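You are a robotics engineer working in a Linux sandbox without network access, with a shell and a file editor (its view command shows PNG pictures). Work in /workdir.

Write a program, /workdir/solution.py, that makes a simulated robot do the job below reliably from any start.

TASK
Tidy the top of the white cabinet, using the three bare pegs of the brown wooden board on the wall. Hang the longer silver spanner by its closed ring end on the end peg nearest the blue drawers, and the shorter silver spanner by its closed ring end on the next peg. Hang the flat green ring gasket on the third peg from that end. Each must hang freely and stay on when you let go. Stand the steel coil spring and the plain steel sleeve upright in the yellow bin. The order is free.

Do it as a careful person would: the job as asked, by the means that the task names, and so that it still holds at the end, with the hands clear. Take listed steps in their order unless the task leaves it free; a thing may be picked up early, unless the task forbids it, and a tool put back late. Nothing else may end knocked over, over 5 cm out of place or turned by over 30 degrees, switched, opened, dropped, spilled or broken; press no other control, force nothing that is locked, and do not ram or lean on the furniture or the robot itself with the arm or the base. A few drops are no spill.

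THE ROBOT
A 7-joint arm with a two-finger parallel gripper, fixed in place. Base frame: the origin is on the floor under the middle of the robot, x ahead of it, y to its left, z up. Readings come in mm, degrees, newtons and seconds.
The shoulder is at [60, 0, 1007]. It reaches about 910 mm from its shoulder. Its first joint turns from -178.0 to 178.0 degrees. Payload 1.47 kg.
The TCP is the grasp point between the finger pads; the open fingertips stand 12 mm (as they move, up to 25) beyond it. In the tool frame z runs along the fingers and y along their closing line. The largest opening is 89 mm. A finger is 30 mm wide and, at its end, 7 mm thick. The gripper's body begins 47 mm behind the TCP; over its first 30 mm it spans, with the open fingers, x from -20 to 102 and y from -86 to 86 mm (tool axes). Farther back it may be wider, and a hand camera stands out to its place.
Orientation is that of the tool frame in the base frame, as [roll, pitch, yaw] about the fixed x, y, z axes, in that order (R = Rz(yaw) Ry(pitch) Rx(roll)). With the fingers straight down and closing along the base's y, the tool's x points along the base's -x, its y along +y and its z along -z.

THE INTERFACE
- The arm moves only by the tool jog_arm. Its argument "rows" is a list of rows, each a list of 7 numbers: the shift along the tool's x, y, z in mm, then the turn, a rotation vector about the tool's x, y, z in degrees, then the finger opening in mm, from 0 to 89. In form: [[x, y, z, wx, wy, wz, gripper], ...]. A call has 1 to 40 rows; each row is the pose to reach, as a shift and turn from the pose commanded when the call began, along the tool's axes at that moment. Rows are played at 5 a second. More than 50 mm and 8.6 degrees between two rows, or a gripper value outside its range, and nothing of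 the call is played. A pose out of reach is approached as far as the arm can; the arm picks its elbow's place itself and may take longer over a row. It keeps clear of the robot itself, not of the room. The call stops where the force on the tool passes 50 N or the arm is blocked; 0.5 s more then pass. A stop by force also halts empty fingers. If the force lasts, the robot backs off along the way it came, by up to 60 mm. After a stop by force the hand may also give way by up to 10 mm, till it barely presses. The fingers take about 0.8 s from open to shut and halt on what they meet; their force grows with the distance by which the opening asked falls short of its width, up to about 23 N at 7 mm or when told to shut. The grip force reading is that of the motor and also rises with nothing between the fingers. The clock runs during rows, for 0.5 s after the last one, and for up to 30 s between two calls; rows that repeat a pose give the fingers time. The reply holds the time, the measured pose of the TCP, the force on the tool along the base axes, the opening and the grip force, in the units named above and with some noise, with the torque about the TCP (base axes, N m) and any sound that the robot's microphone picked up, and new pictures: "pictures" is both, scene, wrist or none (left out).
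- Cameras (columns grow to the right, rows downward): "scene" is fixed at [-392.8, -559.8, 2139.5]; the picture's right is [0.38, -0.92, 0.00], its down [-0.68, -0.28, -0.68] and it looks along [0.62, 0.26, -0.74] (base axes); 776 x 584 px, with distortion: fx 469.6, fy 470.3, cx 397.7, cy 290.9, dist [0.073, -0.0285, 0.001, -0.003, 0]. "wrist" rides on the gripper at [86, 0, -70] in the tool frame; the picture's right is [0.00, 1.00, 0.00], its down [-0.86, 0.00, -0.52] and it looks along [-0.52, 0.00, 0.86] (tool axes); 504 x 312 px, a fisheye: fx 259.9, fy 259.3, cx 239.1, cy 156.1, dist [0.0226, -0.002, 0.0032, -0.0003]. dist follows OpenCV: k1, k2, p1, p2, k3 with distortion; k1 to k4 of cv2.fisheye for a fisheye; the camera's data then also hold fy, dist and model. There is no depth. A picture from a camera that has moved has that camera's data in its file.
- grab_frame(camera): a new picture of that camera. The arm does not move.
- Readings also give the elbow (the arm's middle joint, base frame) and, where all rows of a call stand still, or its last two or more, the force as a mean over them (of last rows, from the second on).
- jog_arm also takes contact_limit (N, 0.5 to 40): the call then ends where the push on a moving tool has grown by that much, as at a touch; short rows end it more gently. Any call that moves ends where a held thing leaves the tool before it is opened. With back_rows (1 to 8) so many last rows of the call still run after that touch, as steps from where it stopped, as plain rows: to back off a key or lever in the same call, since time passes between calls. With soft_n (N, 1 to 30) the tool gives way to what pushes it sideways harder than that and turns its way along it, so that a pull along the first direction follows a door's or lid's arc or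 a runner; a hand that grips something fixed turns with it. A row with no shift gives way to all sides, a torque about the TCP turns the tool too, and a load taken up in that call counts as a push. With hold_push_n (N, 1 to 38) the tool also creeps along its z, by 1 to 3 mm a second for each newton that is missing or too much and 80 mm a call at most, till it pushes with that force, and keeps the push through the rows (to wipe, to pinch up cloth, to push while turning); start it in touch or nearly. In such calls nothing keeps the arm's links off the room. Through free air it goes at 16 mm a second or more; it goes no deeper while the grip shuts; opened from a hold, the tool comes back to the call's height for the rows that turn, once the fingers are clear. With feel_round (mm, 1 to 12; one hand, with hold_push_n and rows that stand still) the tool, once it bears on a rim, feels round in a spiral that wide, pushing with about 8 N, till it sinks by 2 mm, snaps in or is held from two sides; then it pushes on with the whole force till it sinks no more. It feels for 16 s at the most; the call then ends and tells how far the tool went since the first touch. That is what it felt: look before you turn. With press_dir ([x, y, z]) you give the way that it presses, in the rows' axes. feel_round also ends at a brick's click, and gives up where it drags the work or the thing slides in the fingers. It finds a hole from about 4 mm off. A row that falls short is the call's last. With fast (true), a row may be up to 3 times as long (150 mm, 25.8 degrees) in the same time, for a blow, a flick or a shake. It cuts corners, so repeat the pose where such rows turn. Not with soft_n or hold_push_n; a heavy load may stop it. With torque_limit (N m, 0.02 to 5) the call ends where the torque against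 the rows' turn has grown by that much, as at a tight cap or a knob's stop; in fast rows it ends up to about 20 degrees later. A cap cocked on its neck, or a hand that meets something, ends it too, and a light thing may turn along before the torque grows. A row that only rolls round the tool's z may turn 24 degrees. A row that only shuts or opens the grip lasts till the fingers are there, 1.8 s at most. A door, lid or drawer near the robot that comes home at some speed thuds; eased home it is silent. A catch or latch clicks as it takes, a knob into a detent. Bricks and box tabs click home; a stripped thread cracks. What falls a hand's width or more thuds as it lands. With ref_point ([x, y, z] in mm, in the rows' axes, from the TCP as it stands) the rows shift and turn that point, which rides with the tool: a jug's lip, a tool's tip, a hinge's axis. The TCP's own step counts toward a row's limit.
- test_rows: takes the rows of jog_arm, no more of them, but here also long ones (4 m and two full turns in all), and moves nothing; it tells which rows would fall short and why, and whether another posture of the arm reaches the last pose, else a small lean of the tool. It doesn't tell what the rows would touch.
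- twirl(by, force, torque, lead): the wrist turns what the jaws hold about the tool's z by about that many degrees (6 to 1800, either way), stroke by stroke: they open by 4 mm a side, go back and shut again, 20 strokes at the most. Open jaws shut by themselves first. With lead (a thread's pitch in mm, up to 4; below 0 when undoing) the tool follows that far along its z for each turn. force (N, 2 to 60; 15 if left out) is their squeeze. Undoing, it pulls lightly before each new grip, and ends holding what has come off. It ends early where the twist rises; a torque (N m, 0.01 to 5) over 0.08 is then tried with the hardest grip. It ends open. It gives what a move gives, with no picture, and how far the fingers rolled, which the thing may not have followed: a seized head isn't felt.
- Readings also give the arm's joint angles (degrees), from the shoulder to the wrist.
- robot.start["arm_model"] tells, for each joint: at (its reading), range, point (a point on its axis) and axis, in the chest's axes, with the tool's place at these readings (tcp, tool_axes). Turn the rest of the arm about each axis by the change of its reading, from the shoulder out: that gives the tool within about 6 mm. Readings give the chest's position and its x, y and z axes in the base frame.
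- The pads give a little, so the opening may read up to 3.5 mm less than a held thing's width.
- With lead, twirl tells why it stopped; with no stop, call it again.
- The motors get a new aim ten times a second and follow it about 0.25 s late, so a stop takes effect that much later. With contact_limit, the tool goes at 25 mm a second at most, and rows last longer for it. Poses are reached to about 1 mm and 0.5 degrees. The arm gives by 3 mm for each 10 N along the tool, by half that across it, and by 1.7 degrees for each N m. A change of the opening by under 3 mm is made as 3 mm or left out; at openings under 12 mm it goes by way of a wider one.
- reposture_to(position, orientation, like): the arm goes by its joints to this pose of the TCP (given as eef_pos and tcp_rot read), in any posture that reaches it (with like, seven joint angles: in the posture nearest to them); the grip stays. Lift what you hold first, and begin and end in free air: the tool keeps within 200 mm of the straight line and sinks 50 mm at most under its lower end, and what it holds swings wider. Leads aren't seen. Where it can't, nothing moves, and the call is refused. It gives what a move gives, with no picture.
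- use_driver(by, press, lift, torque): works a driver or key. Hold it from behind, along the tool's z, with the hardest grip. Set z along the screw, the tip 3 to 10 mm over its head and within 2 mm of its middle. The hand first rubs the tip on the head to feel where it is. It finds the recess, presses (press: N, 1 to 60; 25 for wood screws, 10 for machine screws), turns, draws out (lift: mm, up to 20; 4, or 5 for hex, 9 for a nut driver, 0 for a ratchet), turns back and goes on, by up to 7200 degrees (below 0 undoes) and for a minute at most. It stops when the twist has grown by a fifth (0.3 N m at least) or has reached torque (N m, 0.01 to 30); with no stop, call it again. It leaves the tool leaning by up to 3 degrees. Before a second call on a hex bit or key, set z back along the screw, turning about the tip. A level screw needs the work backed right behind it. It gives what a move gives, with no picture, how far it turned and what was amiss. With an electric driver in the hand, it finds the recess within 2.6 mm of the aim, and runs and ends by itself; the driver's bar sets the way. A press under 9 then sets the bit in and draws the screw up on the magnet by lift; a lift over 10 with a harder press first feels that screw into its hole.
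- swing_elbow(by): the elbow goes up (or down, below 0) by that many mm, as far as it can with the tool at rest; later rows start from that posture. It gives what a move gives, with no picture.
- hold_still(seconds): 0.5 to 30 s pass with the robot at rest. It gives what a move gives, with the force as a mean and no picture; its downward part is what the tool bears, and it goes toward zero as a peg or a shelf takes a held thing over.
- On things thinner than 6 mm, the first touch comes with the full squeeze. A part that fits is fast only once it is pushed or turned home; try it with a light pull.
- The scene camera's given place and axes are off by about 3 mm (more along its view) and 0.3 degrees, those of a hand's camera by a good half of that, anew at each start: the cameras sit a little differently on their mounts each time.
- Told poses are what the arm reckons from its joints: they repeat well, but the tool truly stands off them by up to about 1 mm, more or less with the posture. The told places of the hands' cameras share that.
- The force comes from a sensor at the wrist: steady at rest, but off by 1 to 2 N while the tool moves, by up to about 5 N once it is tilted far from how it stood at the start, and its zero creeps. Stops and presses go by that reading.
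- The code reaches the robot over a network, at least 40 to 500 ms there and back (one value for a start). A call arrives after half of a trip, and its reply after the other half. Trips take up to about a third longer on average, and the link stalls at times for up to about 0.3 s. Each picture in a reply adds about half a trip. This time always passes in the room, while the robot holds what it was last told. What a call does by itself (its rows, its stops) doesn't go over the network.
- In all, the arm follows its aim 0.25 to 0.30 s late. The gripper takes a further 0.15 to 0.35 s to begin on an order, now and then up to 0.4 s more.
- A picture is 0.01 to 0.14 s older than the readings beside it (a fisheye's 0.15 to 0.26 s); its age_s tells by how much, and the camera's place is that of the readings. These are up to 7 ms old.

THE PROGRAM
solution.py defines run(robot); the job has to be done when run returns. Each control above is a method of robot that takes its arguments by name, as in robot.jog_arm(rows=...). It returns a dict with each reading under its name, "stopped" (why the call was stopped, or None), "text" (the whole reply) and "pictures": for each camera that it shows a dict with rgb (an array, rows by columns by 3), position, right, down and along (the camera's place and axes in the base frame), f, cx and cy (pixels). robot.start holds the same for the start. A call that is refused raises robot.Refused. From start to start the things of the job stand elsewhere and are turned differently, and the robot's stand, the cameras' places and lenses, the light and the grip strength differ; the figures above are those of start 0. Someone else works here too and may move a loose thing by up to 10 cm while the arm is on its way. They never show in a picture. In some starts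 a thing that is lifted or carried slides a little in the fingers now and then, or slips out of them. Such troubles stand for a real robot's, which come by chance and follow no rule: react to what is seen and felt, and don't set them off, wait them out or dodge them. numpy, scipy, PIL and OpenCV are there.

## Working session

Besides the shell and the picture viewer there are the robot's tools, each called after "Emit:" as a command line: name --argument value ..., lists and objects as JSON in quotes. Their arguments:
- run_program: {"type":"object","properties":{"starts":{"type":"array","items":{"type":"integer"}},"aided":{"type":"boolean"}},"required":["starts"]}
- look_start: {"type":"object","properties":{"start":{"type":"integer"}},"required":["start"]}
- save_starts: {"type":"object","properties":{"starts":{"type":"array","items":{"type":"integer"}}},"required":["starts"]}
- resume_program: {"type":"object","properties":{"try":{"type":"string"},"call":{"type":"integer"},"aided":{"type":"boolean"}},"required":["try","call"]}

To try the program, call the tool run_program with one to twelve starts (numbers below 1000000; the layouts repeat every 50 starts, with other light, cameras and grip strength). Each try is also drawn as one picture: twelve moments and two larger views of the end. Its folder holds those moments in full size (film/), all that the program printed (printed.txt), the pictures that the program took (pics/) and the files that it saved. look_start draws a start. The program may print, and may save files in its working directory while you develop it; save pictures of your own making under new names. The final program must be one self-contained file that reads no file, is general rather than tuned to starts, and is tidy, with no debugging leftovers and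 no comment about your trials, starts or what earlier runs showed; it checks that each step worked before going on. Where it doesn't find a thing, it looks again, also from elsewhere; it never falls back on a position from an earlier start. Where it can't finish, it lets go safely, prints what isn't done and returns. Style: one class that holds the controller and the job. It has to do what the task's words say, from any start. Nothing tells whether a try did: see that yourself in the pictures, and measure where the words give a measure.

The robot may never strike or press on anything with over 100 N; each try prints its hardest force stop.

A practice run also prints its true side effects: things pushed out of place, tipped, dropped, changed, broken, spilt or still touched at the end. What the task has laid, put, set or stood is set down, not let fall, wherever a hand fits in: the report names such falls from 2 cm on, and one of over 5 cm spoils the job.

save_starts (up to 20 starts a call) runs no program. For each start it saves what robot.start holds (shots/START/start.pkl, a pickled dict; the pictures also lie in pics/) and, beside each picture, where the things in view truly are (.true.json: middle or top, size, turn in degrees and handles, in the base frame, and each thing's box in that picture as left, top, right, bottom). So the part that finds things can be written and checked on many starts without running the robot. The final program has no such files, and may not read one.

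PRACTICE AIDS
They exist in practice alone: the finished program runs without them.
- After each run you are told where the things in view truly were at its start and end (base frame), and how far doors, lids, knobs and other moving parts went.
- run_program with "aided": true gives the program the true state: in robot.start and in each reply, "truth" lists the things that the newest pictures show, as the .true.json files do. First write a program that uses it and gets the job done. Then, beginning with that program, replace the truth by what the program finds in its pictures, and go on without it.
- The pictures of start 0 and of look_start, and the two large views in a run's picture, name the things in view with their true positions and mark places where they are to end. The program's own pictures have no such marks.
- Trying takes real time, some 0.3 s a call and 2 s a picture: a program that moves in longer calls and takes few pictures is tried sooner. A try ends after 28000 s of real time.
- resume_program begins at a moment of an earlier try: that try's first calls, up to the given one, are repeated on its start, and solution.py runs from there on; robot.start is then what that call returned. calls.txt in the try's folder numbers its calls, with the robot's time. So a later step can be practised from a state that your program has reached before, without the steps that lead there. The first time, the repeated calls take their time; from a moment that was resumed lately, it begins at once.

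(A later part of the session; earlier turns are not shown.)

```bash
cd /workdir && ls -la . src dev runs && wc -l src/* dev/*.py && cat src/a_head.py
```

```text
.:
total 36
drwxr-xr-x  8 agent agent 4096 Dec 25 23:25 .
drwxr-xr-x 22 root  root  4096 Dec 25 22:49 ..
drwxr-xr-x  3 agent agent 4096 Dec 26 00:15 dev
drwxr-xr-x  2 agent agent 4096 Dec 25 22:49 pics
drwxr-xr-x 16 agent agent 4096 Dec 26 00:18 runs
drwxr-xr-x 32 agent agent 4096 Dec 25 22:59 shots
-rw-r--r--  1 agent agent   67 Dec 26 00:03 solution.py
drwxr-xr-x  2 agent agent 4096 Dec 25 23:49 src
drwxr-xr-x  3 agent agent 4096 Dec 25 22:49 start0

dev:
total 96
drwxr-xr-x 3 agent agent  4096 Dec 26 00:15 .
drwxr-xr-x 8 agent agent  4096 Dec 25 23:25 ..
drwxr-xr-x 2 agent agent  4096 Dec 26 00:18 __pycache__
-rw-r--r-- 1 agent agent  4521 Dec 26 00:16 aided.py
-rw-r--r-- 1 agent agent  1105 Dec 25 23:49 feas.py
-rw-r--r-- 1 agent agent  4556 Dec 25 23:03 lib.py
-rw-r--r-- 1 agent agent 44980 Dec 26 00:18 main.py
-rw-r--r-- 1 agent agent   735 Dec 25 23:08 mont.py
-rw-r--r-- 1 agent agent  1260 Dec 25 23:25 off.py
-rw-r--r-- 1 agent agent   945 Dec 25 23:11 ov.py
-rw-r--r-- 1 agent agent  1152 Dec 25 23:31 plotlay.py
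-rw-r--r-- 1 agent agent   645 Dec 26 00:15 showlog.py

runs:
total 64
drwxr-xr-x 16 agent agent 4096 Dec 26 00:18 .
drwxr-xr-x  8 agent agent 4096 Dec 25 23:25 ..
drwxr-xr-x  4 agent agent 4096 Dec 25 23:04 003_start3
drwxr-xr-x  4 agent agent 4096 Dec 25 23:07 004_start3
drwxr-xr-x  4 agent agent 4096 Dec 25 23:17 005_start3
drwxr-xr-x  4 agent agent 4096 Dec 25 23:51 006_start3
drwxr-xr-x  4 agent agent 4096 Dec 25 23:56 007_start3
drwxr-xr-x  4 agent agent 4096 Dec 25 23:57 008_start3
drwxr-xr-x  4 agent agent 4096 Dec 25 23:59 009_start3
drwxr-xr-x  4 agent agent 4096 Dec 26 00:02 010_start3
drwxr-xr-x  4 agent agent 4096 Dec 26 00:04 011_start3
drwxr-xr-x  4 agent agent 4096 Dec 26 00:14 012_start3
drwxr-xr-x  4 agent agent 4096 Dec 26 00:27 013_start0
drwxr-xr-x  4 agent agent 4096 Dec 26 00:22 013_start19
drwxr-xr-x  4 agent agent 4096 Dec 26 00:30 013_start4
drwxr-xr-x  4 agent agent 4096 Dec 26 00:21 013_start8

src:
total 60
drwxr-xr-x 2 agent agent  4096 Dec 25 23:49 .
drwxr-xr-x 8 agent agent  4096 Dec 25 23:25 ..
-rw-r--r-- 1 agent agent  7450 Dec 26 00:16 a_head.py
-rw-r--r-- 1 agent agent 18172 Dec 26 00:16 c_motion.py
-rw-r--r-- 1 agent agent 13197 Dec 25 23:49 e_plan.py
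-rw-r--r-- 1 agent agent  6161 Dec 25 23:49 f_job.py
   171 src/a_head.py
   329 src/c_motion.py
   228 src/e_plan.py
   132 src/f_job.py
    71 dev/aided.py
    18 dev/feas.py
    74 dev/lib.py
   860 dev/main.py
    13 dev/mont.py
    25 dev/off.py
    19 dev/ov.py
    20 dev/plotlay.py
    11 dev/showlog.py
  1971 total
"""Tidies the white cabinet: spanners and gasket onto the pegs, spring and sleeve into the bin.

Everything is reckoned in the room frame, in mm and degrees. Its origin is on the floor under the
root of the end peg; x runs along the board towards the blue drawers, y into the board, z up.
The cameras find that frame and the loose things. Each path is checked against a model of the arm,
the hand, the load and the room before the arm is sent along it.
"""
from functools import cache
from itertools import product
from types import SimpleNamespace as Record

import cv2
import numpy as np
from scipy.optimize import least_squares
from scipy.spatial.transform import Rotation

X, Y, UP = np.eye(3)

# The fixed furniture, as (lowest corner, highest corner).
TOP = 900.0
BOARD = ((-715, 0, 1200), (65, 20, 1460))
DRAWERS = ((138, -1418, 1200), (372, -458, 1800))
HANDLES = ((100, -1395, 1241), (140, -480, 1740))
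CABINET = ((-190, -1290, 0), (362, -590, TOP))
CABINET_FRONT = ((-255, -1290, 0), (-190, -590, 875))
WALLS = (((-2000, 20, 0), (600, 300, 2500)), ((372, -2500, 0), (700, 300, 2500)))

# A peg is a level rod that ends in a lip, which is bent up by 45 degrees.
PEG_PITCH, PEG_HEIGHT, PEG_RADIUS, PEG_SHANK, PEG_LIP = 130.0, 1400.0, 4.0, 69.0, 21.0
LIP_WAY = (Y - UP) / np.sqrt(2)

# The bin's outer half sizes, its heights and its wall. Its own x runs towards its low front.
BIN = Record(length=100.0, width=70.0, height=70.0, front=42.0, wall=4.0, lip=8.0)

# Capsules round the arm's links when all joints read zero: link, two ends from the shoulder, radius.
LINKS = ((2, (0, 75, 0), (0, 70, 110), 52), (2, (0, 70, 110), (0, 0, 170), 48),
         (3, (0, 0, 170), (52, 25, 293), 50), (3, (52, 25, 293), (52, -55, 293), 50),
         (4, (52, -62, 293), (-25, -58, 365), 46), (4, (-25, -58, 365), (-25, 0, 375), 47),
         (4, (-25, 0, 375), (-25, 0, 490), 45), (5, (-25, 0, 490), (-25, -45, 570), 42),
         (5, (-25, -45, 570), (-25, -45, 635), 40), (6, (-25, -35, 635), (-25, 25, 635), 43),
         (6, (-25, 10, 635), (-101, 0, 635), 43), (6, (-101, 0, 635), (-101, 0, 725), 40),
         (6, (-25, 10, 640), (-90, 0, 700), 40))

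# The hand's camera and its line of sight, in the tool frame.
CAMERA_AT, CAMERA_WAY = np.array([86.0, 0, -70]), np.array([-0.516, 0, 0.856])

# The farthest that the wrist gets from the shoulder.
REACH = 720.0

# Holds on a standing thing: how far under its top, which point of the pads lies there, and the cost.
UPRIGHT_HOLDS = ((18, (0, 0, 8), 0), (9, (0, 0, 12), 3), (6, (-6, 0, 13), 7))

# Merits are counted in mm of clearance.
LEAST_GAP, GOOD_GAP, EASY, PARKING_COST = 3.0, 14.0, 28.0, 8.0


class Setback(Exception):
    """A step did not work; the text says what was seen or felt."""


def unit(vector):
    return np.asarray(vector, float) / np.linalg.norm(vector, axis=-1, keepdims=True)


def heading(degrees):
    """Level unit vectors at these angles from x."""
    angle = np.radians(degrees)
    return np.stack([np.cos(angle), np.sin(angle), 0 * angle], -1)


def bearing(vector):
    return np.degrees(np.arctan2(vector[1], vector[0]))


def turn(axis, degrees):
    return Rotation.from_rotvec(unit(axis) * np.radians(degrees)).as_matrix()


def aim(z, x):
    """The frame with this z whose x lies nearest to the given one."""
    z = unit(z)
    x = unit(x - np.dot(x, z) * z)
    return np.column_stack([x, np.cross(z, x), z])


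def leaning(azimuth, tilt):
    """The tool frame that leans from straight down towards the azimuth, camera uppermost."""
    ahead, angle = heading(azimuth), np.radians(tilt)
    return aim(ahead * np.sin(angle) - UP * np.cos(angle), ahead + UP)


def facing_board(pitch):
    """The frame whose z points at the board and down by the pitch, with x uppermost."""
    return leaning(90, 90 - pitch)


def in_steps(poses, step, angle):
    """The poses after the first, with so many put between that no step is longer than given."""
    steps = []
    for (start, first), (end, last) in zip(poses, poses[1:]):
        twist = Rotation.from_matrix(first.T @ last).as_rotvec()
        count = int(np.ceil(max(np.linalg.norm(end - start) / step,
                                np.degrees(np.linalg.norm(twist)) / angle, 1e-6)))
        steps += [(start + (end - start) * part, first @ Rotation.from_rotvec(twist * part).as_matrix())
                  for part in np.arange(1, count + 1) / count]
    return steps


def capsule(start, end, radius):
    """A row of balls (x, y, z, radius) from start to end."""
    count = int(np.linalg.norm(np.subtract(end, start)) / radius * 1.2) + 2
    return np.column_stack([np.linspace(start, end, count), np.full(count, radius)])


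def prism(middle, half, yaw=0.0, rounding=0.0):
    """An upright block, grown sideways by the rounding."""
    return [*middle, *half, np.radians(yaw), rounding]


def block(corners, grown=0.0):
    low, high = np.array(corners, float)
    return prism((low + high) / 2, (high - low) / 2 + grown)


def gaps(points, prisms):
    """The signed distance from each point to the nearest of the prisms; 120 if it is more."""
    prisms = np.array(prisms, np.float32)
    low, high = points.reshape(-1, 3).min(0), points.reshape(-1, 3).max(0)
    sine, extent = np.abs(np.sin(prisms[:, 6:7])), prisms[:, 3:6] + prisms[:, 7:]
    extent = extent + sine * prisms[:, [4, 3, 5]] + 120
    near = ((prisms[:, :3] + extent > low) & (prisms[:, :3] - extent < high)).all(1)
    x, y, z, half_x, half_y, half_z, yaw, rounding = prisms[near].T
    points = points.astype(np.float32)[..., None, :]
    dx, dy = points[..., 0] - x, points[..., 1] - y
    along = np.abs(dx * np.cos(yaw) + dy * np.sin(yaw)) - half_x
    across = np.abs(dy * np.cos(yaw) - dx * np.sin(yaw)) - half_y

    def join(a, b):
        return np.sqrt(np.maximum(a, 0) ** 2 + np.maximum(b, 0) ** 2) + np.minimum(np.maximum(a, b), 0)

    return join(join(along, across) - rounding, np.abs(points[..., 2] - z) - half_z).min(-1, initial=120)


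def on_top(point, margin=10.0):
    """Whether a point is over the cabinet's top, that far from its edges."""
    low, high = np.array(CABINET)[:, :2]
    return ((point[..., :2] > low + margin) & (point[..., :2] < high - margin)).all(-1)


def fingertip(opening):
    """How far the fingertips stand beyond the TCP; they swing on links of 55 mm."""
    return np.sqrt(55.0 ** 2 - (opening / 2 - 9) ** 2) - 30


@cache
def hand_balls(opening):
    """Balls that fill the wrist, the gripper and its camera, in the tool frame."""
    tip, half = fingertip(opening), opening / 2
    finger = [capsule((-11.5, half + 3.5, tip - back), (11.5, half + 3.5, tip - back), 3.5) for back in (3, 8)]
    finger += [capsule((x, half + 7, tip - 16), (x, half + 7, tip - 42), 7.5) for x in (-8.5, 0, 8.5)]
    for x in (-6, 6):
        knuckle = (x, half + 43 - 0.11 * opening, tip - 65 - 0.16 * opening)
        finger += [capsule((x, half + 9, tip - 44), knuckle, 9), capsule(knuckle, (x, 45, -88), 9)]
    finger = np.vstack(finger)
    body = [capsule((x, -43, -54), (x, 43, -54), 9) for x in (-11, 11)]
    body += [capsule((0, radius - 54, z), (0, 54 - radius, z), radius)
             for z, radius in ((-68, 23), (-88, 28), (-110, 33), (-135, 39), (-165, 41))]
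    body.append(capsule((0, 0, -190), (0, 0, -247), 40))
    camera = [capsule((86, 0, -70), (90, 0, -76), 20), capsule((35, 0, -130), (80, 0, -85), 8)]
    return np.vstack([finger, finger * (1, -1, 1, 1), *body, *camera])
```

```bash
cd /workdir && cat src/c_motion.py
```

```text
class Tidier:
    """The arm's controller and the job."""

    def __init__(self, robot):
        self.robot = robot
        self.reading = robot.start
        self.opening = 89.0
        self.load = None
        self.way_back = []
        self.random = np.random.default_rng(0)
        self.base_at, self.base_axes = np.zeros(3), np.eye(3)
        self.tips = []
        self.clutter = []
        self.bin = Record(name="yellow bin", kind="bin", at=None, yaw=0.0)
        self.long = Record(name="longer spanner", kind="spanner", peg=0, span=243.0, outer=21.3, inner=13.0,
                           jaw=25.5, width=23.0, height=7.0, hold=74.0, balance=138.0)
        self.short = Record(name="shorter spanner", kind="spanner", peg=1, span=164.0, outer=14.3, inner=8.5,
                            jaw=17.5, width=14.6, height=6.0, hold=68.0, balance=93.0)
        self.gasket = Record(name="ring gasket", kind="gasket", peg=2, outer=55.0, inner=30.0, width=28.0,
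                             height=3.0)
        self.sleeve = Record(name="sleeve", kind="upright", outer=21.0, foot=26.0, width=42.0, height=70.0)
        self.spring = Record(name="coil spring", kind="upright", outer=22.0, foot=22.0, width=44.0, height=50.0)
        self.things = [self.long, self.short, self.gasket, self.sleeve, self.spring]
        for thing in self.things:
            thing.at, thing.yaw, thing.done = None, 0.0, False
        self.learn_arm(robot.start["arm_model"], robot.start["chest position"])

    # ---------------------------------------------------------------- the arm's model

    def learn_arm(self, model, chest):
        """Takes over the joints' axes, and puts the links' balls where they are at the model's readings."""
        self.model_angles, self.limits = np.array(model["at"]), np.array(model["range"])
        self.pivots, self.axes = np.array(model["point"]) + chest, unit(model["axis"])
        self.crosses = np.cross(np.eye(3), self.axes[:, None])[:, None]
        self.model_tool = np.array(model["tcp"]) + chest, np.array(model["tool_axes"]).T
        self.limits[3, 0], self.limits[5] = 26, (-70, 150)
        turns, shifts = self.links(np.zeros((1, 7)))
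        self.link_balls = []
        for link, start, end, radius in LINKS:
            balls = capsule(start, end, radius)
            balls[:, :3] = (balls[:, :3] + self.pivots[1] - shifts[link][0]) @ turns[link][0]
            self.link_balls.append((link, balls))

    def links(self, joints):
        """For each link, the turns and shifts that take it from the model into the room, per posture."""
        angles = np.radians(joints - self.model_angles).T[..., None, None]
        steps = np.eye(3) + np.sin(angles) * self.crosses + (1 - np.cos(angles)) * (self.crosses @ self.crosses)
        turns, shifts = np.empty((8, len(joints), 3, 3)), np.empty((8, len(joints), 3))
        turns[0], shifts[0] = self.base_axes, self.base_at
        for link, (step, pivot) in enumerate(zip(steps, self.pivots)):
            turns[link + 1] = turns[link] @ step
            shifts[link + 1] = shifts[link] + (turns[link] - turns[link + 1]) @ pivot
        return turns, shifts

    def tool(self, turns, shifts):
        return turns[7] @ self.model_tool[0] + shifts[7], turns[7] @ self.model_tool[1]

    def solve(self, joints, pose, rounds):
        """Brings each posture to the pose by the least joint motion, as the arm does; tells which got there."""
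        for _ in range(rounds):
            turns, shifts = self.links(joints)
            at, frame = self.tool(turns, shifts)
            left = pose[1] @ frame.transpose(0, 2, 1)
            sines = (left - left.transpose(0, 2, 1))[:, (2, 0, 1), (1, 2, 0)] / 2
            sine = np.linalg.norm(sines, axis=1, keepdims=True) + 1e-9
            twist = sines / sine * np.arctan2(sine, (np.trace(left, 0, 1, 2)[:, None] - 1) / 2)
            error = np.hstack([pose[0] - at, 200 * twist])
            reached = np.linalg.norm(error, axis=1) < 1.0
            if reached.all():
                break
            axes = np.einsum("knij,kj->nki", turns[:7], self.axes)
            pivots = np.einsum("knij,kj->nki", turns[:7], self.pivots) + shifts[:7].transpose(1, 0, 2)
            effect = np.concatenate([np.cross(axes, at[:, None] - pivots), 200 * axes], 2)
            weights = np.linalg.solve(effect.transpose(0, 2, 1) @ effect + 50 * np.eye(6), error[..., None])
            step = np.degrees(effect @ weights)[..., 0]
            step /= np.maximum(1, np.abs(step).max(1, keepdims=True) / 20)
            joints = np.clip(joints + step, self.limits[:, 0] + 9, self.limits[:, 1] - 9)
        return joints, reached

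    def wrist(self, pose):
        """Where the wrist is for a pose of the tool: from the shoulder, in the base's axes."""
        return self.base_axes.T @ (pose[0] - 247 * pose[1][:, 2] - self.base_at) - self.pivots[1]

    def postures(self, pose):
        """Different postures that reach the pose with the elbow up."""
        wrist = self.wrist(pose)
        if np.linalg.norm(wrist) > REACH:
            return np.zeros((0, 7))
        seeds = [(bearing(wrist) + swing, lean, -swing, 85, 0, 60, roll)
                 for swing, lean, roll in product((0, -45, 45), (-25, 30), (-125, 0, 125))]
        joints, reached = self.solve(np.array(seeds), pose, 25)
        joints = joints[reached]
        return joints[np.unique(np.round(joints / 20), axis=0, return_index=True)[1]]

    def strain(self, joints):
        """How awkward each posture is: near a joint's end, twisted, or straight in the shoulder or the wrist."""
        room = np.minimum(joints - self.limits[:, 0], self.limits[:, 1] - joints)
        return (0.3 * np.maximum(25 - room, 0).sum(-1) + 0.15 * np.maximum(25 - joints[..., 5], 0)
                + 0.1 * np.maximum(8 - np.abs(joints[..., 1]), 0) + 0.03 * np.abs(joints[..., 2])
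                + 0.01 * np.abs(joints[..., 4]))

    # ---------------------------------------------------------------- keeping clear

    def obstacles(self, without=()):
        """The room and the things in it as prisms, without those named."""
        found = [block(corners, 5) for corners in (BOARD, DRAWERS, HANDLES, CABINET_FRONT)]
        found += [block(corners, 2) for corners in WALLS] + self.clutter
        found.append(block((CABINET[0], (*CABINET[1][:2], TOP - 40 * ("top" in without)))))
        mast = self.base_at + self.base_axes @ (-100, 180, 1100)
        head = self.base_at + self.base_axes @ (-65, 150, 1545)
        found += [prism(mast, (0, 0, 400), rounding=55), prism(head, (0, 0, 85), rounding=115)]
        for peg in range(6):
            if ("peg", peg) not in without:
                found.append(prism((-peg * PEG_PITCH, -43, PEG_HEIGHT - 15), (5 + 25 * (peg > 2), 45, 35)))
        if self.bin.at is not None:
            found += self.bin_walls()
        for thing in self.things:
            if thing.name in without or thing.at is None:
                continue
            if thing.kind == "upright":
                found.append(prism(thing.at + UP * thing.height / 2, (0, 0, thing.height / 2), 0, thing.outer + 1))
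                found.append(prism(thing.at + UP * 3, (0, 0, 3), 0, thing.foot))
            elif thing.done:
                drop = getattr(thing, "span", 0) / 2
                found.append(prism(thing.at - UP * drop, (thing.outer + 8, 25, drop + thing.outer + 8)))
            else:
                found.append(prism(thing.at + UP * 3, (0, 0, 4), 0, thing.outer))
                if thing.kind == "spanner":
                    jaw = thing.at - thing.span * heading(thing.yaw) + UP * 3
                    found.append(prism(jaw, (0, 0, 4), 0, thing.jaw))
                    found.append(prism((thing.at + jaw) / 2, (thing.span / 2, thing.width / 2, 5), thing.yaw))
        return found

    def bin_walls(self):
        axes, half = turn(UP, self.bin.yaw), BIN.wall / 2
        walls = [((0, side * (BIN.width - half)), (BIN.length, half), BIN.height) for side in (-1, 1)]
        walls.append(((BIN.length - half, 0), (half, BIN.width), BIN.front))
        walls.append(((half - BIN.length - BIN.lip / 2, 0), (half + BIN.lip / 2, BIN.width), BIN.height))
        return [prism(self.bin.at + axes @ (*at, height / 2), (*size, height / 2), self.bin.yaw)
                for at, size, height in walls]

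    @staticmethod
    def hand_gap(poses, balls, prisms):
        """The least gap that balls which ride on the tool keep, for each pose."""
        at, frames = np.array([pose[0] for pose in poses]), np.array([pose[1] for pose in poses])
        return (gaps(at[:, None] + balls[:, :3] @ frames.transpose(0, 2, 1), prisms) - balls[:, 3]).min(1)

    def arm_gap(self, joints, prisms, balls=None):
        """The least gap of the arm, and of balls that ride on the tool, for each posture."""
        turns, shifts = self.links(joints)
        points = [shifts[link][:, None] + row[:, :3] @ turns[link].transpose(0, 2, 1)
                  for link, row in self.link_balls]
        radii = np.concatenate([row[:, 3] for _, row in self.link_balls])
        gap = (gaps(np.concatenate(points, 1), prisms) - radii).min(1)
        if balls is None:
            return gap
        at, frames = self.tool(turns, shifts)
        column = prism(self.base_at + self.base_axes @ self.pivots[0] - UP * 400, (0, 0, 560), rounding=140)
        carried = gaps(at[:, None] + balls[:, :3] @ frames.transpose(0, 2, 1), prisms + [column])
        return np.minimum(gap, (carried - balls[:, 3]).min(1))

    def best_posture(self, path, prisms, starts=None):
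        """The merit and the posture from which the arm best follows the path; None if it can't.

        Without postures to start from, the path is worked back from its end, where it is tightest.
        """
        steps = in_steps(path if starts is not None else path[::-1], 25, 8)
        course = [starts if starts is not None else self.postures(path[-1])]
        for pose in steps:
            if not len(course[-1]):
                return None
            joints, reached = self.solve(course[-1], pose, 6)
            reached &= np.abs(joints - course[-1]).max(1) < 25
            course = [passed[reached] for passed in course + [joints]]
        if not len(course[-1]):
            return None
        course = np.array(course if starts is not None else course[::-1])
        gap = self.arm_gap(course.reshape(-1, 7), prisms).reshape(course.shape[:2]).min(0)
        merit = (np.minimum(gap, GOOD_GAP) - self.strain(course).max(0)
                 - 0.006 * np.abs(course[0] - self.joints).sum(1))
        best = np.argmax(np.where(gap >= LEAST_GAP, merit, -np.inf))
        return Record(merit=merit[best], joints=course[0, best]) if gap[best] >= LEAST_GAP else None

    def route(self, start, goal, prisms, balls, depth=2):
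        """Postures between which straight joint motions keep clear, ending with the goal; None if none is found."""
        ends = self.arm_gap(np.array([start, goal]), prisms, balls)

        def clear(a, b):
            course = np.linspace(a, b, int(np.abs(b - a).sum() / 4) + 2)
            needed = np.full(len(course), 25.0)
            for end, gap in zip((start, goal), ends):
                needed = np.minimum(needed, gap - 2 + 0.4 * np.abs(course - end).sum(1))
            return all((self.arm_gap(course[part], prisms, balls) >= needed[part]).all()
                       for part in (slice(0, None, 5), slice(None)))

        if clear(start, goal):
            return [goal]
        spread = self.random.uniform(8, 45, (200, 1)) * self.random.normal(size=(200, 7))
        vias = np.clip(start + (goal - start) * self.random.uniform(0, 1, (200, 1)) + spread,
                       self.limits[:, 0] + 15, self.limits[:, 1] - 15)
        vias = vias[self.arm_gap(vias, prisms, balls) > 40]
        vias = vias[np.argsort(np.linalg.norm(vias - start, axis=1) + np.linalg.norm(vias - goal, axis=1))]
        reachable = []
        for via in vias[:70]:
            if clear(start, via):
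                if clear(via, goal):
                    return [via, goal]
                reachable.append(via)
        for via in reachable[:3] if depth else ():
            rest = self.route(via, goal, prisms, balls, depth - 1)
            if rest:
                return [via] + rest
        return None

    # ---------------------------------------------------------------- moving

    @property
    def joints(self):
        return np.array(self.reading["joint angles"])

    @property
    def pose(self):
        frame = Rotation.from_euler("xyz", self.reading["tcp_rot"], degrees=True).as_matrix()
        return self.base_at + self.base_axes @ self.reading["eef_pos"], self.base_axes @ frame

    def carried_balls(self):
        balls = hand_balls(round(self.reading["gripper_width"]))
        return np.vstack([balls, self.load.hold.balls]) if self.load else balls

    def call(self, control, **arguments):
        """Runs a control of the robot and tells why it stopped, if it did. A lost load is a setback."""
        self.reading = getattr(self.robot, control)(**arguments)
        stopped = self.reading["stopped"]
        if self.load and (abs(self.reading["gripper_width"] - self.load.width) > 6
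                          or "left the tool" in (stopped or "")):
            thing, self.load = self.load.thing, None
            raise Setback(f"the {thing.name} left the fingers")
        return stopped

    def jog(self, poses, step=35.0, feel=None):
        """Moves the tool in straight lines. With feel (N) it ends at a touch, and tells whether there was one."""
        steps = in_steps([self.pose] + list(poses), step, 7)
        limit = {"contact_limit": feel} if feel else {}
        for first in range(0, len(steps), 40):
            at, frame = self.pose
            rows = [[*frame.T @ (to - at), *Rotation.from_matrix(frame.T @ turned).as_rotvec(degrees=True),
                     self.opening] for to, turned in steps[first:first + 40]]
            stopped = self.call("jog_arm", rows=np.array(rows).tolist(), **limit)
            if stopped and feel:
                return True
            if stopped or np.linalg.norm(self.pose[0] - steps[first:first + 40][-1][0]) > 8:
                raise Setback(f"the arm fell short of its aim ({stopped or 'no stop was told'})")
        return False

    def shift(self, offset, **how):
        at, frame = self.pose
        return self.jog([(at + offset, frame)], **how)

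    def settle(self, pose):
        """Goes to a pose nearby and takes up what the arm's play leaves of the way."""
        self.jog([pose], step=15)
        if np.linalg.norm(self.pose[0] - pose[0]) > 1.0:
            self.jog([pose])

    def grip(self, opening, press=None):
        """Opens or shuts the fingers and tells their opening then. With press (N) they bear on the top meanwhile."""
        before, self.opening = [0, 0, 0, 0, 0, 0, self.opening], float(opening)
        rows = [[0, 0, 0, 0, 0, 0, self.opening]] * 4
        if press:
            self.call("jog_arm", rows=[before] * 4 + rows, hold_push_n=press, press_dir=(-self.pose[1][2]).tolist())
        else:
            self.call("jog_arm", rows=rows)
        return self.reading["gripper_width"]

    def travel(self, goal):
        """Takes the arm to a posture by a route that keeps clear."""
        for _ in range(4):
            if self.off_posture(goal) < 1.5:
                return
            route = self.route(self.joints, goal, self.obstacles(), self.carried_balls())
            if route and all(self.sweep(posture) for posture in route):
                return
        raise Setback("no clear way was found for the arm")

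    def sweep(self, goal):
        """A straight joint motion; tells whether the arm made it.

        It goes in parts in which the tool keeps near a line and no joint sinks much more than the tool does.
        """
        start = self.joints
        turns, shifts = self.links(np.linspace(start, goal, 21))
        at, frames = self.tool(turns, shifts)
        heights = np.einsum("knj,kj->nk", turns[:7, :, 2], self.pivots) + shifts[:7, :, 2].T
        floor = min(at[0, 2], at[-1, 2])
        if (np.linalg.norm(np.cross(at - at[0], unit(at[-1] - at[0] + 1e-6)), axis=1).max() > 120
                or at[:, 2].min() < floor - 30 or (heights[0] - heights).max() > 65 + at[0, 2] - floor
                or np.abs(goal - start).max() > 150):
            return self.sweep((start + goal) / 2) and self.sweep(goal)
        angles = Rotation.from_matrix(self.base_axes.T @ frames[-1]).as_euler("xyz", degrees=True)
        try:
            stopped = self.call("reposture_to", position=(self.base_axes.T @ (at[-1] - self.base_at)).tolist(),
                                orientation=angles.tolist(), like=goal.tolist())
        except self.robot.Refused:
            return np.abs(goal - start).max() > 25 and self.sweep((start + goal) / 2) and self.sweep(goal)
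        if stopped:
            raise Setback(f"the arm was stopped on its way ({stopped})")
        return self.off_posture(goal) < 10

    def off_posture(self, goal):
        """How far the joints are from a posture. Under an upright upper arm, the first and third act as one."""
        off = self.joints - goal
        return np.abs([off[0] + off[2], off[0] * np.sin(np.radians(goal[1])), off[1], *off[3:]]).max()

    def face(self, target, distance, leanings):
        """Points the hand's camera at a target, by the best of some (azimuth, tilt); tells whether any would do."""
        prisms, best = self.obstacles(), None
        for rank, (azimuth, tilt) in enumerate(leanings):
            frame = leaning(azimuth, tilt)
            pose = target - frame @ (CAMERA_AT + CAMERA_WAY * distance), frame
            posture = self.best_posture([pose], prisms)
            if posture and self.arm_gap(posture.joints[None], prisms, self.carried_balls())[0] > 25:
                if not best or posture.merit - rank > best[0]:
                    best = posture.merit - rank, posture.joints
                if best[0] > GOOD_GAP - 5 - rank:
                    break
        if best:
            self.travel(best[1])
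        return bool(best)
```

```bash
cd /workdir && cat src/e_plan.py src/f_job.py
```

```text
    # ---------------------------------------------------------------- choosing holds and places

    @staticmethod
    def thing_balls(thing):
        """Balls that fill a thing, in its own frame."""
        if thing.kind == "upright":
            ring = heading(np.arange(0, 360, 30))
            levels = [(thing.foot, 4)] + [(thing.outer, z) for z in np.linspace(14, thing.height - 4, 5)]
            return np.vstack([np.column_stack([(radius - 4) * ring + UP * z, np.full(12, 4.5)])
                              for radius, z in levels])
        ring = np.column_stack([(thing.outer - 3) * heading(np.arange(0, 360, 15)) + UP * 3, np.full(24, 4)])
        if thing.kind == "gasket":
            return ring
        return np.vstack([ring, ring - (thing.span, 0, 0, 0), capsule((0, 0, 3), (-thing.span, 0, 3), 8)])

    def holds(self, thing):
        """The ways to hold a thing, as the tool's pose in its frame. A final one also serves to put it away."""
        found = []

        def add(spot, azimuth, tilt, on_pad, opening, cost, final):
            frame = leaning(azimuth, tilt)
            offset, balls = spot - frame @ on_pad, self.thing_balls(thing)
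            balls[:, :3] = (balls[:, :3] - offset) @ frame
            found.append(Record(offset=offset, frame=frame, opening=opening, balls=balls, cost=cost, final=final))

        if thing.kind == "upright":
            for tilt, (below_top, on_pad, cost) in product((12, 22, 29, 35, 40, 45, 50, 56, 65), UPRIGHT_HOLDS):
                add(UP * (thing.height - below_top), 0, tilt, on_pad, thing.width + 18, cost + tilt / 8, True)
            return found
        opening = thing.width + 16
        tip, corner = (0, 0, fingertip(opening)), (-15, 0, fingertip(opening))
        if thing.kind == "gasket":
            for side, tilt in product((-1, 1), (0, 12, 24)):
                add(Y * side * (thing.inner + thing.outer - 3) / 2, 0, tilt, corner if tilt else tip, opening,
                    0.3 * tilt, tilt == 0)
            return found
        add(-X * thing.hold, 0, 0, tip, opening, 0, True)
        for off, azimuth, tilt in product((0, -20, 20), (0, 180), (0, 10, 20, 30, 40)):
            add(-X * (thing.balance + off), azimuth, tilt, corner if tilt else tip, opening,
                0.3 * tilt + abs(off) / 5, False)
        return found

    def placings(self, thing, at, yaws, merit=0.0):
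        """A thing's frames at a spot, with their merits. A round thing can be taken as turned in any way."""
        radial = bearing(at - self.base_at - self.base_axes @ self.pivots[0])
        if thing.kind == "upright":
            return [(at, turn(UP, radial + off), merit - abs(off) / 30) for off in yaws]
        return [(at, turn(UP, yaw), merit) for yaw in yaws]

    def resting(self, thing, at, yaw):
        yaws = {"upright": (0, -10, 10, -20, 20, -30, 30, -40, 40, -55, 55), "gasket": range(0, 360, 30),
                "spanner": [yaw]}
        return self.placings(thing, at, yaws[thing.kind])

    def bin_placings(self, thing):
        """Places in the bin, with the less merit the more they take from what is still to go in."""
        axes, other = turn(UP, self.bin.yaw), self.spring if thing is self.sleeve else self.sleeve
        spots = np.array([self.bin.at + axes @ (along, across, BIN.wall)
                          for along, across in product((-58, -30, 0, 30, 58), (-28, 0, 28))])
        placings = [self.placings(thing, at, (0, -15, 15, -30, 30, -45, 45)) for at in spots]
        if other.done:
            return sum(placings, [])
        hopes = np.zeros(len(spots))
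        for hold in self.holds(other):
            for option in self.options(other, hold, sum(placings, []), 2):
                spot = np.argmin(np.linalg.norm(spots - option.at, axis=1))
                hopes[spot] = max(hopes[spot], option.hope)
        found = []
        for at, turned in zip(spots, placings):
            left = hopes - 0.6 * np.maximum(85 - np.linalg.norm(spots - at, axis=1), 0)
            found += [(at, frame, merit + left.max() - hopes.max()) for at, frame, merit in turned]
        return found

    def options(self, thing, hold, placings, slack):
        """The tool's poses for a hold at these placings, best first, with the merit that each may hope for."""
        below_top = self.obstacles([thing.name, "top"])
        prisms = self.obstacles([thing.name]) if thing.kind == "upright" else below_top
        checks = (hand_balls(hold.opening), prisms), (hold.balls - (0, 0, 0, slack), below_top)
        found = []
        for at, axes, merit in placings:
            pose = at + axes @ hold.offset, axes @ hold.frame
            stretch = np.linalg.norm(self.wrist(pose)) - REACH
            if stretch < 0:
                found.append(Record(thing=thing, hold=hold, at=at, axes=axes, pose=pose, checks=checks,
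                                    merit=merit - hold.cost, hope=GOOD_GAP - 3 - 0.25 * max(stretch + 25, 0)))
        for balls, prisms in checks:
            for option, gap in zip(found, self.hand_gap([o.pose for o in found], balls, prisms) if found else ()):
                option.gap = min(gap, getattr(option, "gap", GOOD_GAP))
            found = [option for option in found if option.gap >= LEAST_GAP]
        for option in found:
            option.hope += option.merit + 2 * option.gap
        return sorted(found, key=lambda option: -option.hope)

    def way_out(self, option):
        """The roomiest path up and back from an option's pose into the open, told from its far end, and its gap."""
        at, frame = option.pose
        back = -option.axes[:, 0] if option.thing.kind == "upright" else -X
        shifts = np.array([[UP * up + back * away for away in range(0, 241, 12)] for up in range(10, 101, 10)])
        poses = [(at + shift, frame) for shift in shifts.reshape(-1, 3)]
        gap = np.min([self.hand_gap(poses, *check) for check in option.checks], 0).reshape(shifts.shape[:2])
        toll = np.where(gap < LEAST_GAP, np.inf, np.maximum(2 * GOOD_GAP - gap, 0) ** 3 / 100 + 1)
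        toll += (shifts @ back) * (100 - shifts[..., 2]) / 20000
        cost, before = {(0, 0): toll[0, 0]}, {}
        for cell in list(np.ndindex(toll.shape))[1:]:
            near = [(cell[0] - up, cell[1] - away) for up, away in ((1, 1), (1, 0), (0, 1))]
            before[cell] = min(near, key=lambda other: cost.get(other, np.inf))
            cost[cell] = cost.get(before[cell], np.inf) + toll[cell]
        cells = [min((cell for cell in cost if cell[0] == len(toll) - 1), key=lambda cell: cost[cell] + 5 * toll[cell])]
        if np.isinf(cost[cells[0]]):
            return None, 0
        while cells[-1] in before:
            cells.append(before[cells[-1]])
        points = np.array([at + shifts[cell] for cell in cells] + [at])
        corners = [True, *(np.abs(np.diff(points, 2, axis=0)).sum(1) > 1), True]
        return [(point, frame) for point in points[corners]], min(option.gap, *(gap[cell] for cell in cells))

    def best_way(self, options, tries=5):
        """The best of the options, with its path and the posture to start it from; None if none has both."""
        best = None
        for count, option in enumerate(options[:4 * tries]):
            if best and (option.hope - 1 < best.merit or count >= tries):
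                break
            path, gap = self.way_out(option)
            if not path or best and option.hope - 1 - 2 * (option.gap - gap) < best.merit:
                continue
            posture = self.best_posture(path, option.checks[0][1])
            if posture and (not best or option.merit + 2 * gap + posture.merit > best.merit):
                best = Record(**{**vars(option), "path": path, "joints": posture.joints,
                                 "merit": option.merit + 2 * gap + posture.merit})
        return best

    def ways_to_take(self, thing, hold):
        return self.options(thing, hold, self.resting(thing, thing.at, thing.yaw), 6)

    def way_to_thread(self, thing, ring, axes, starts=None):
        """The way that takes a held ring over its peg's lip, round the bend and along the shank.

        The ring's middle and axes are given in the tool frame. The tighter it is, the more it leans to the lip.
        """
        tip, prisms = self.tips[thing.peg], self.obstacles([("peg", thing.peg), thing.name])
        bend, low = tip + LIP_WAY * PEG_LIP, UP * max(thing.inner - 16, 0)
        best = None
        for rank, pitch in enumerate((24, 20, 16) if thing.inner < 10 else (20, 14, 8, 3)):
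            course = ((tip - LIP_WAY * 24, pitch), (tip - LIP_WAY * 9, pitch), (bend + UP * 0.5, pitch),
                      (bend + Y * 12, pitch), (bend + Y * 30, 3))
            frames = [facing_board(angle) @ axes.T for _, angle in course]
            path = [(at - low - frame @ ring, frame) for (at, _), frame in zip(course, frames)]
            posture = self.best_posture(path if starts is None else [self.pose] + path, prisms, starts)
            if posture and (not best or 2 * GOOD_GAP + posture.merit - 1.5 * rank > best.merit):
                best = Record(path=path, joints=posture.joints, merit=2 * GOOD_GAP + posture.merit - 1.5 * rank)
            if best and best.merit > 3 * GOOD_GAP - 6:
                break
        return best

    def way_to_park(self, thing, hold, final_hold, source):
        """The way to set a thing down in the open, where it can be taken anew by the final hold."""
        placings = []
        for x, y in product(range(-140, 141, 40), range(-1120, -639, 40)):
            at = np.array([x, y, TOP])
            if thing.kind == "spanner":
                turned = self.placings(thing, at, [yaw for yaw in thing.yaw + np.arange(-90, 91, 30)
                                                   if on_top(at - thing.span * heading(yaw))])
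            else:
                turned = self.placings(thing, at, (0, -30, 30, -60, 60))
            placings += [(at, axes, merit - np.linalg.norm(at - source) / 60) for at, axes, merit in turned]
        again = {id(option.axes): option for option in self.options(thing, final_hold, placings, -15)
                 if option.gap == GOOD_GAP}
        options = [option for option in self.options(thing, hold, placings, -15) if id(option.axes) in again]
        ways = []
        for option in options[:40]:
            both = self.best_way([option]), self.best_way([again[id(option.axes)]])
            if all(both):
                ways.append((min(both[0].merit + hold.cost, both[1].merit + final_hold.cost), both[0]))
                if ways[-1][0] > EASY or len(ways) > 10:
                    break
        return max(ways, key=lambda entry: entry[0])[1] if ways else None

    def plan(self, thing):
        """How to take a thing: by a final hold if that is roomy enough, or else to park it first. None if it can't."""
        holds = self.holds(thing)
        placings = self.bin_placings(thing) if thing.kind == "upright" else None
        options = {}
        for number, hold in enumerate(holds):
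            options["take", number] = self.ways_to_take(thing, hold)
            options["finish", number] = placings and self.options(thing, hold, placings, 2)

        def hope(step, number):
            if step == "finish" and not placings:
                return 3 * GOOD_GAP if holds[number].final else -np.inf
            return options[step, number][0].hope if options[step, number] else -np.inf

        @cache
        def merit(step, number):
            if step == "finish" and not placings:
                way = self.way_to_thread(thing, *self.ring_as_taken(thing, holds[number]))
            else:
                way = self.best_way(options[step, number])
            return way.merit if way else -np.inf

        def best(*steps):
            most, chosen = -np.inf, None
            for hoped, number in sorted(((min(hope(step, n) for step in steps), n) for n in range(len(holds))),
                                        reverse=True):
                if hoped - 2 > most and all(merit(step, number) > most for step in steps):
                    most, chosen = min(merit(step, number) for step in steps), holds[number]
            return most, chosen

        direct, hold = best("take", "finish")
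        if direct < EASY:
            (taking, first), (finishing, final) = best("take"), best("finish")
            staged = min(taking, finishing) - PARKING_COST
            if staged > direct and self.way_to_park(thing, first, final, thing.at):
                return Record(thing=thing, hold=first, later=final, merit=staged)
        return Record(thing=thing, hold=hold, later=None, merit=direct) if hold else None

    @staticmethod
    def ring_as_taken(thing, hold):
        return (UP * thing.height / 2 - hold.offset) @ hold.frame, np.eye(3)

    def next_plan(self, things):
        """The plan for the first thing that is easy to do, or else the best one."""
        plans = []
        for thing in things:
            plans.append(self.plan(thing))
            if plans[-1] and plans[-1].merit > EASY - 6 * (thing.kind != "upright"):
                return plans[-1]
        return max(filter(None, plans), key=lambda plan: plan.merit, default=None)

    # ---------------------------------------------------------------- taking and setting down

    def renewed_path(self, way, at, axes, slack):
        """The path of a way once its place has been seen anew, checked from where the arm stands."""
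        options = self.options(way.thing, way.hold, [(at, axes, 0)], slack)
        path = options and self.way_out(options[0])[0]
        if not path or np.linalg.norm(at - way.at) > 30:
            raise Setback("the way in is not as it was planned")
        steps = in_steps([self.pose, path[0]], 10, 8)
        if (min(self.hand_gap(steps, *check).min() for check in options[0].checks) < LEAST_GAP
                or not self.best_posture([self.pose] + path, options[0].checks[0][1], self.joints[None])):
            raise Setback("the way in is not as it was planned")
        return path

    def go_in(self, path, above):
        """Follows a path till so far above its end. The way back is noted; at a touch the hand takes it."""
        at, frame = path[-1]
        self.way_back = [self.pose] + path[:-1]
        if self.jog(path[:-1] + [(at + UP * above, frame)], feel=8):
            raise Setback("the hand touched something on its way in")

    def back_out(self):
        """Takes the noted way back into the open, from the part of it where the hand is."""
        at, frame = self.pose
        way, self.way_back = [pose for pose in self.way_back if pose[0][2] > at[2] - 1], []
        self.jog(way[::-1], step=20)

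    def take(self, thing, hold):
        """Picks a thing up by a hold and lifts it into the open."""
        way = self.best_way(self.ways_to_take(thing, hold))
        if not way:
            raise Setback(f"no clear way leads to the {thing.name}")
        self.travel(way.joints)
        self.grip(hold.opening)
        self.see_again(thing)
        axes = turn(UP, thing.yaw) if thing.kind == "spanner" else way.axes
        self.go_in(self.renewed_path(way, thing.at, axes, 6), 10)
        before = thing.at
        self.see_again(thing)
        if np.linalg.norm(thing.at - before) > 6:
            raise Setback(f"the {thing.name} is no longer between the fingers")
        axes = turn(UP, thing.yaw) if thing.kind == "spanner" else way.axes
        at, frame = thing.at + axes @ hold.offset, axes @ hold.frame
        if thing.kind == "upright":
            if self.jog([(at, frame)], feel=6):
                raise Setback(f"the fingers touched something beside the {thing.name}")
        else:
            self.jog([(at + UP * 8, frame)])
            if not self.jog([(at - UP * 5, frame)], step=2.5, feel=4) or self.pose[0][2] > at[2] + 3.5:
                raise Setback(f"the fingertips did not meet the top beside the {thing.name}")
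        width = self.grip(0, press=6 * (thing.kind != "upright"))
        if abs(width - thing.width) > 5:
            self.grip(hold.opening)
            raise Setback(f"the fingers shut to {width:.0f} mm at the {thing.name}")
        self.load = Record(thing=thing, hold=hold, width=width, source=thing.at)
        thing.at = None
        self.back_out()

    def set_down(self, way, path):
        """Lowers the load till the surface bears it, lets go and draws back."""
        thing, (at, frame) = way.thing, path[-1]
        self.go_in(path, 10)
        if not self.jog([(at - UP * 12, frame)], step=2.5, feel=3):
            raise Setback(f"the {thing.name} met nothing where it was to stand")
        self.load = None
        thing.at, thing.yaw = at - way.axes @ way.hold.offset, bearing(way.axes[:, 0])
        self.grip(way.hold.opening)
        self.back_out()

    def park(self, final_hold):
        thing = self.load.thing
        way = self.way_to_park(thing, self.load.hold, final_hold, self.load.source)
        if not way:
            raise Setback(f"no free spot was found for the {thing.name}")
        self.travel(way.joints)
        self.see_again(None)
        self.set_down(way, self.renewed_path(way, way.at, way.axes, 0))
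        self.see_again(thing)

    def stand_in_bin(self):
        thing = self.load.thing
        way = self.best_way(self.options(thing, self.load.hold, self.bin_placings(thing), 2))
        if not way:
            raise Setback(f"no clear way leads into the bin with the {thing.name}")
        self.travel(way.joints)
        spot = turn(UP, self.bin.yaw).T @ (way.at - self.bin.at)
        self.see_again(self.bin)
        self.set_down(way, self.renewed_path(way, self.bin.at + turn(UP, self.bin.yaw) @ spot, way.axes, 2))
        self.see_again(thing)
        thing.done = True

    # ---------------------------------------------------------------- hanging

    def hang(self):
        thing = self.load.thing
        way = self.way_to_thread(thing, *self.ring_as_taken(thing, self.load.hold))
        if not way:
            raise Setback(f"the arm can't bring the {thing.name} to its peg")
        self.travel(way.joints)
        at, frame = way.path[0]
        for side in (-45, 45):
            self.jog([(at + X * side - Y * 10, frame)])
            self.picture("wrist")
        self.jog([way.path[0]])
        ring = self.see_ring()
        way = self.way_to_thread(thing, *ring, self.joints[None])
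        self.settle(way.path[0])
        self.settle(way.path[1])
        self.picture("wrist")
        if self.jog(way.path[2:], step=4, feel=5):
            self.picture("wrist")
            raise Setback(f"the {thing.name} caught on its peg")
        self.picture("wrist")
        if not self.shift(-UP * (min(thing.inner, 16) + 2), step=2, feel=2):
            raise Setback(f"the peg did not bear the {thing.name}")
        hold, self.load = self.load.hold, None
        self.grip(hold.opening)
        self.shift(-Y * 110, step=20)
        self.picture("wrist")
        thing.at, thing.done = self.tips[thing.peg] + (0, 45, -11 - thing.inner), True

    # ---------------------------------------------------------------- the job

    def do(self, plan):
        self.take(plan.thing, plan.hold)
        if plan.later:
            self.park(plan.later)
        elif plan.thing.kind == "upright":
            self.stand_in_bin()
        else:
            self.hang()
```

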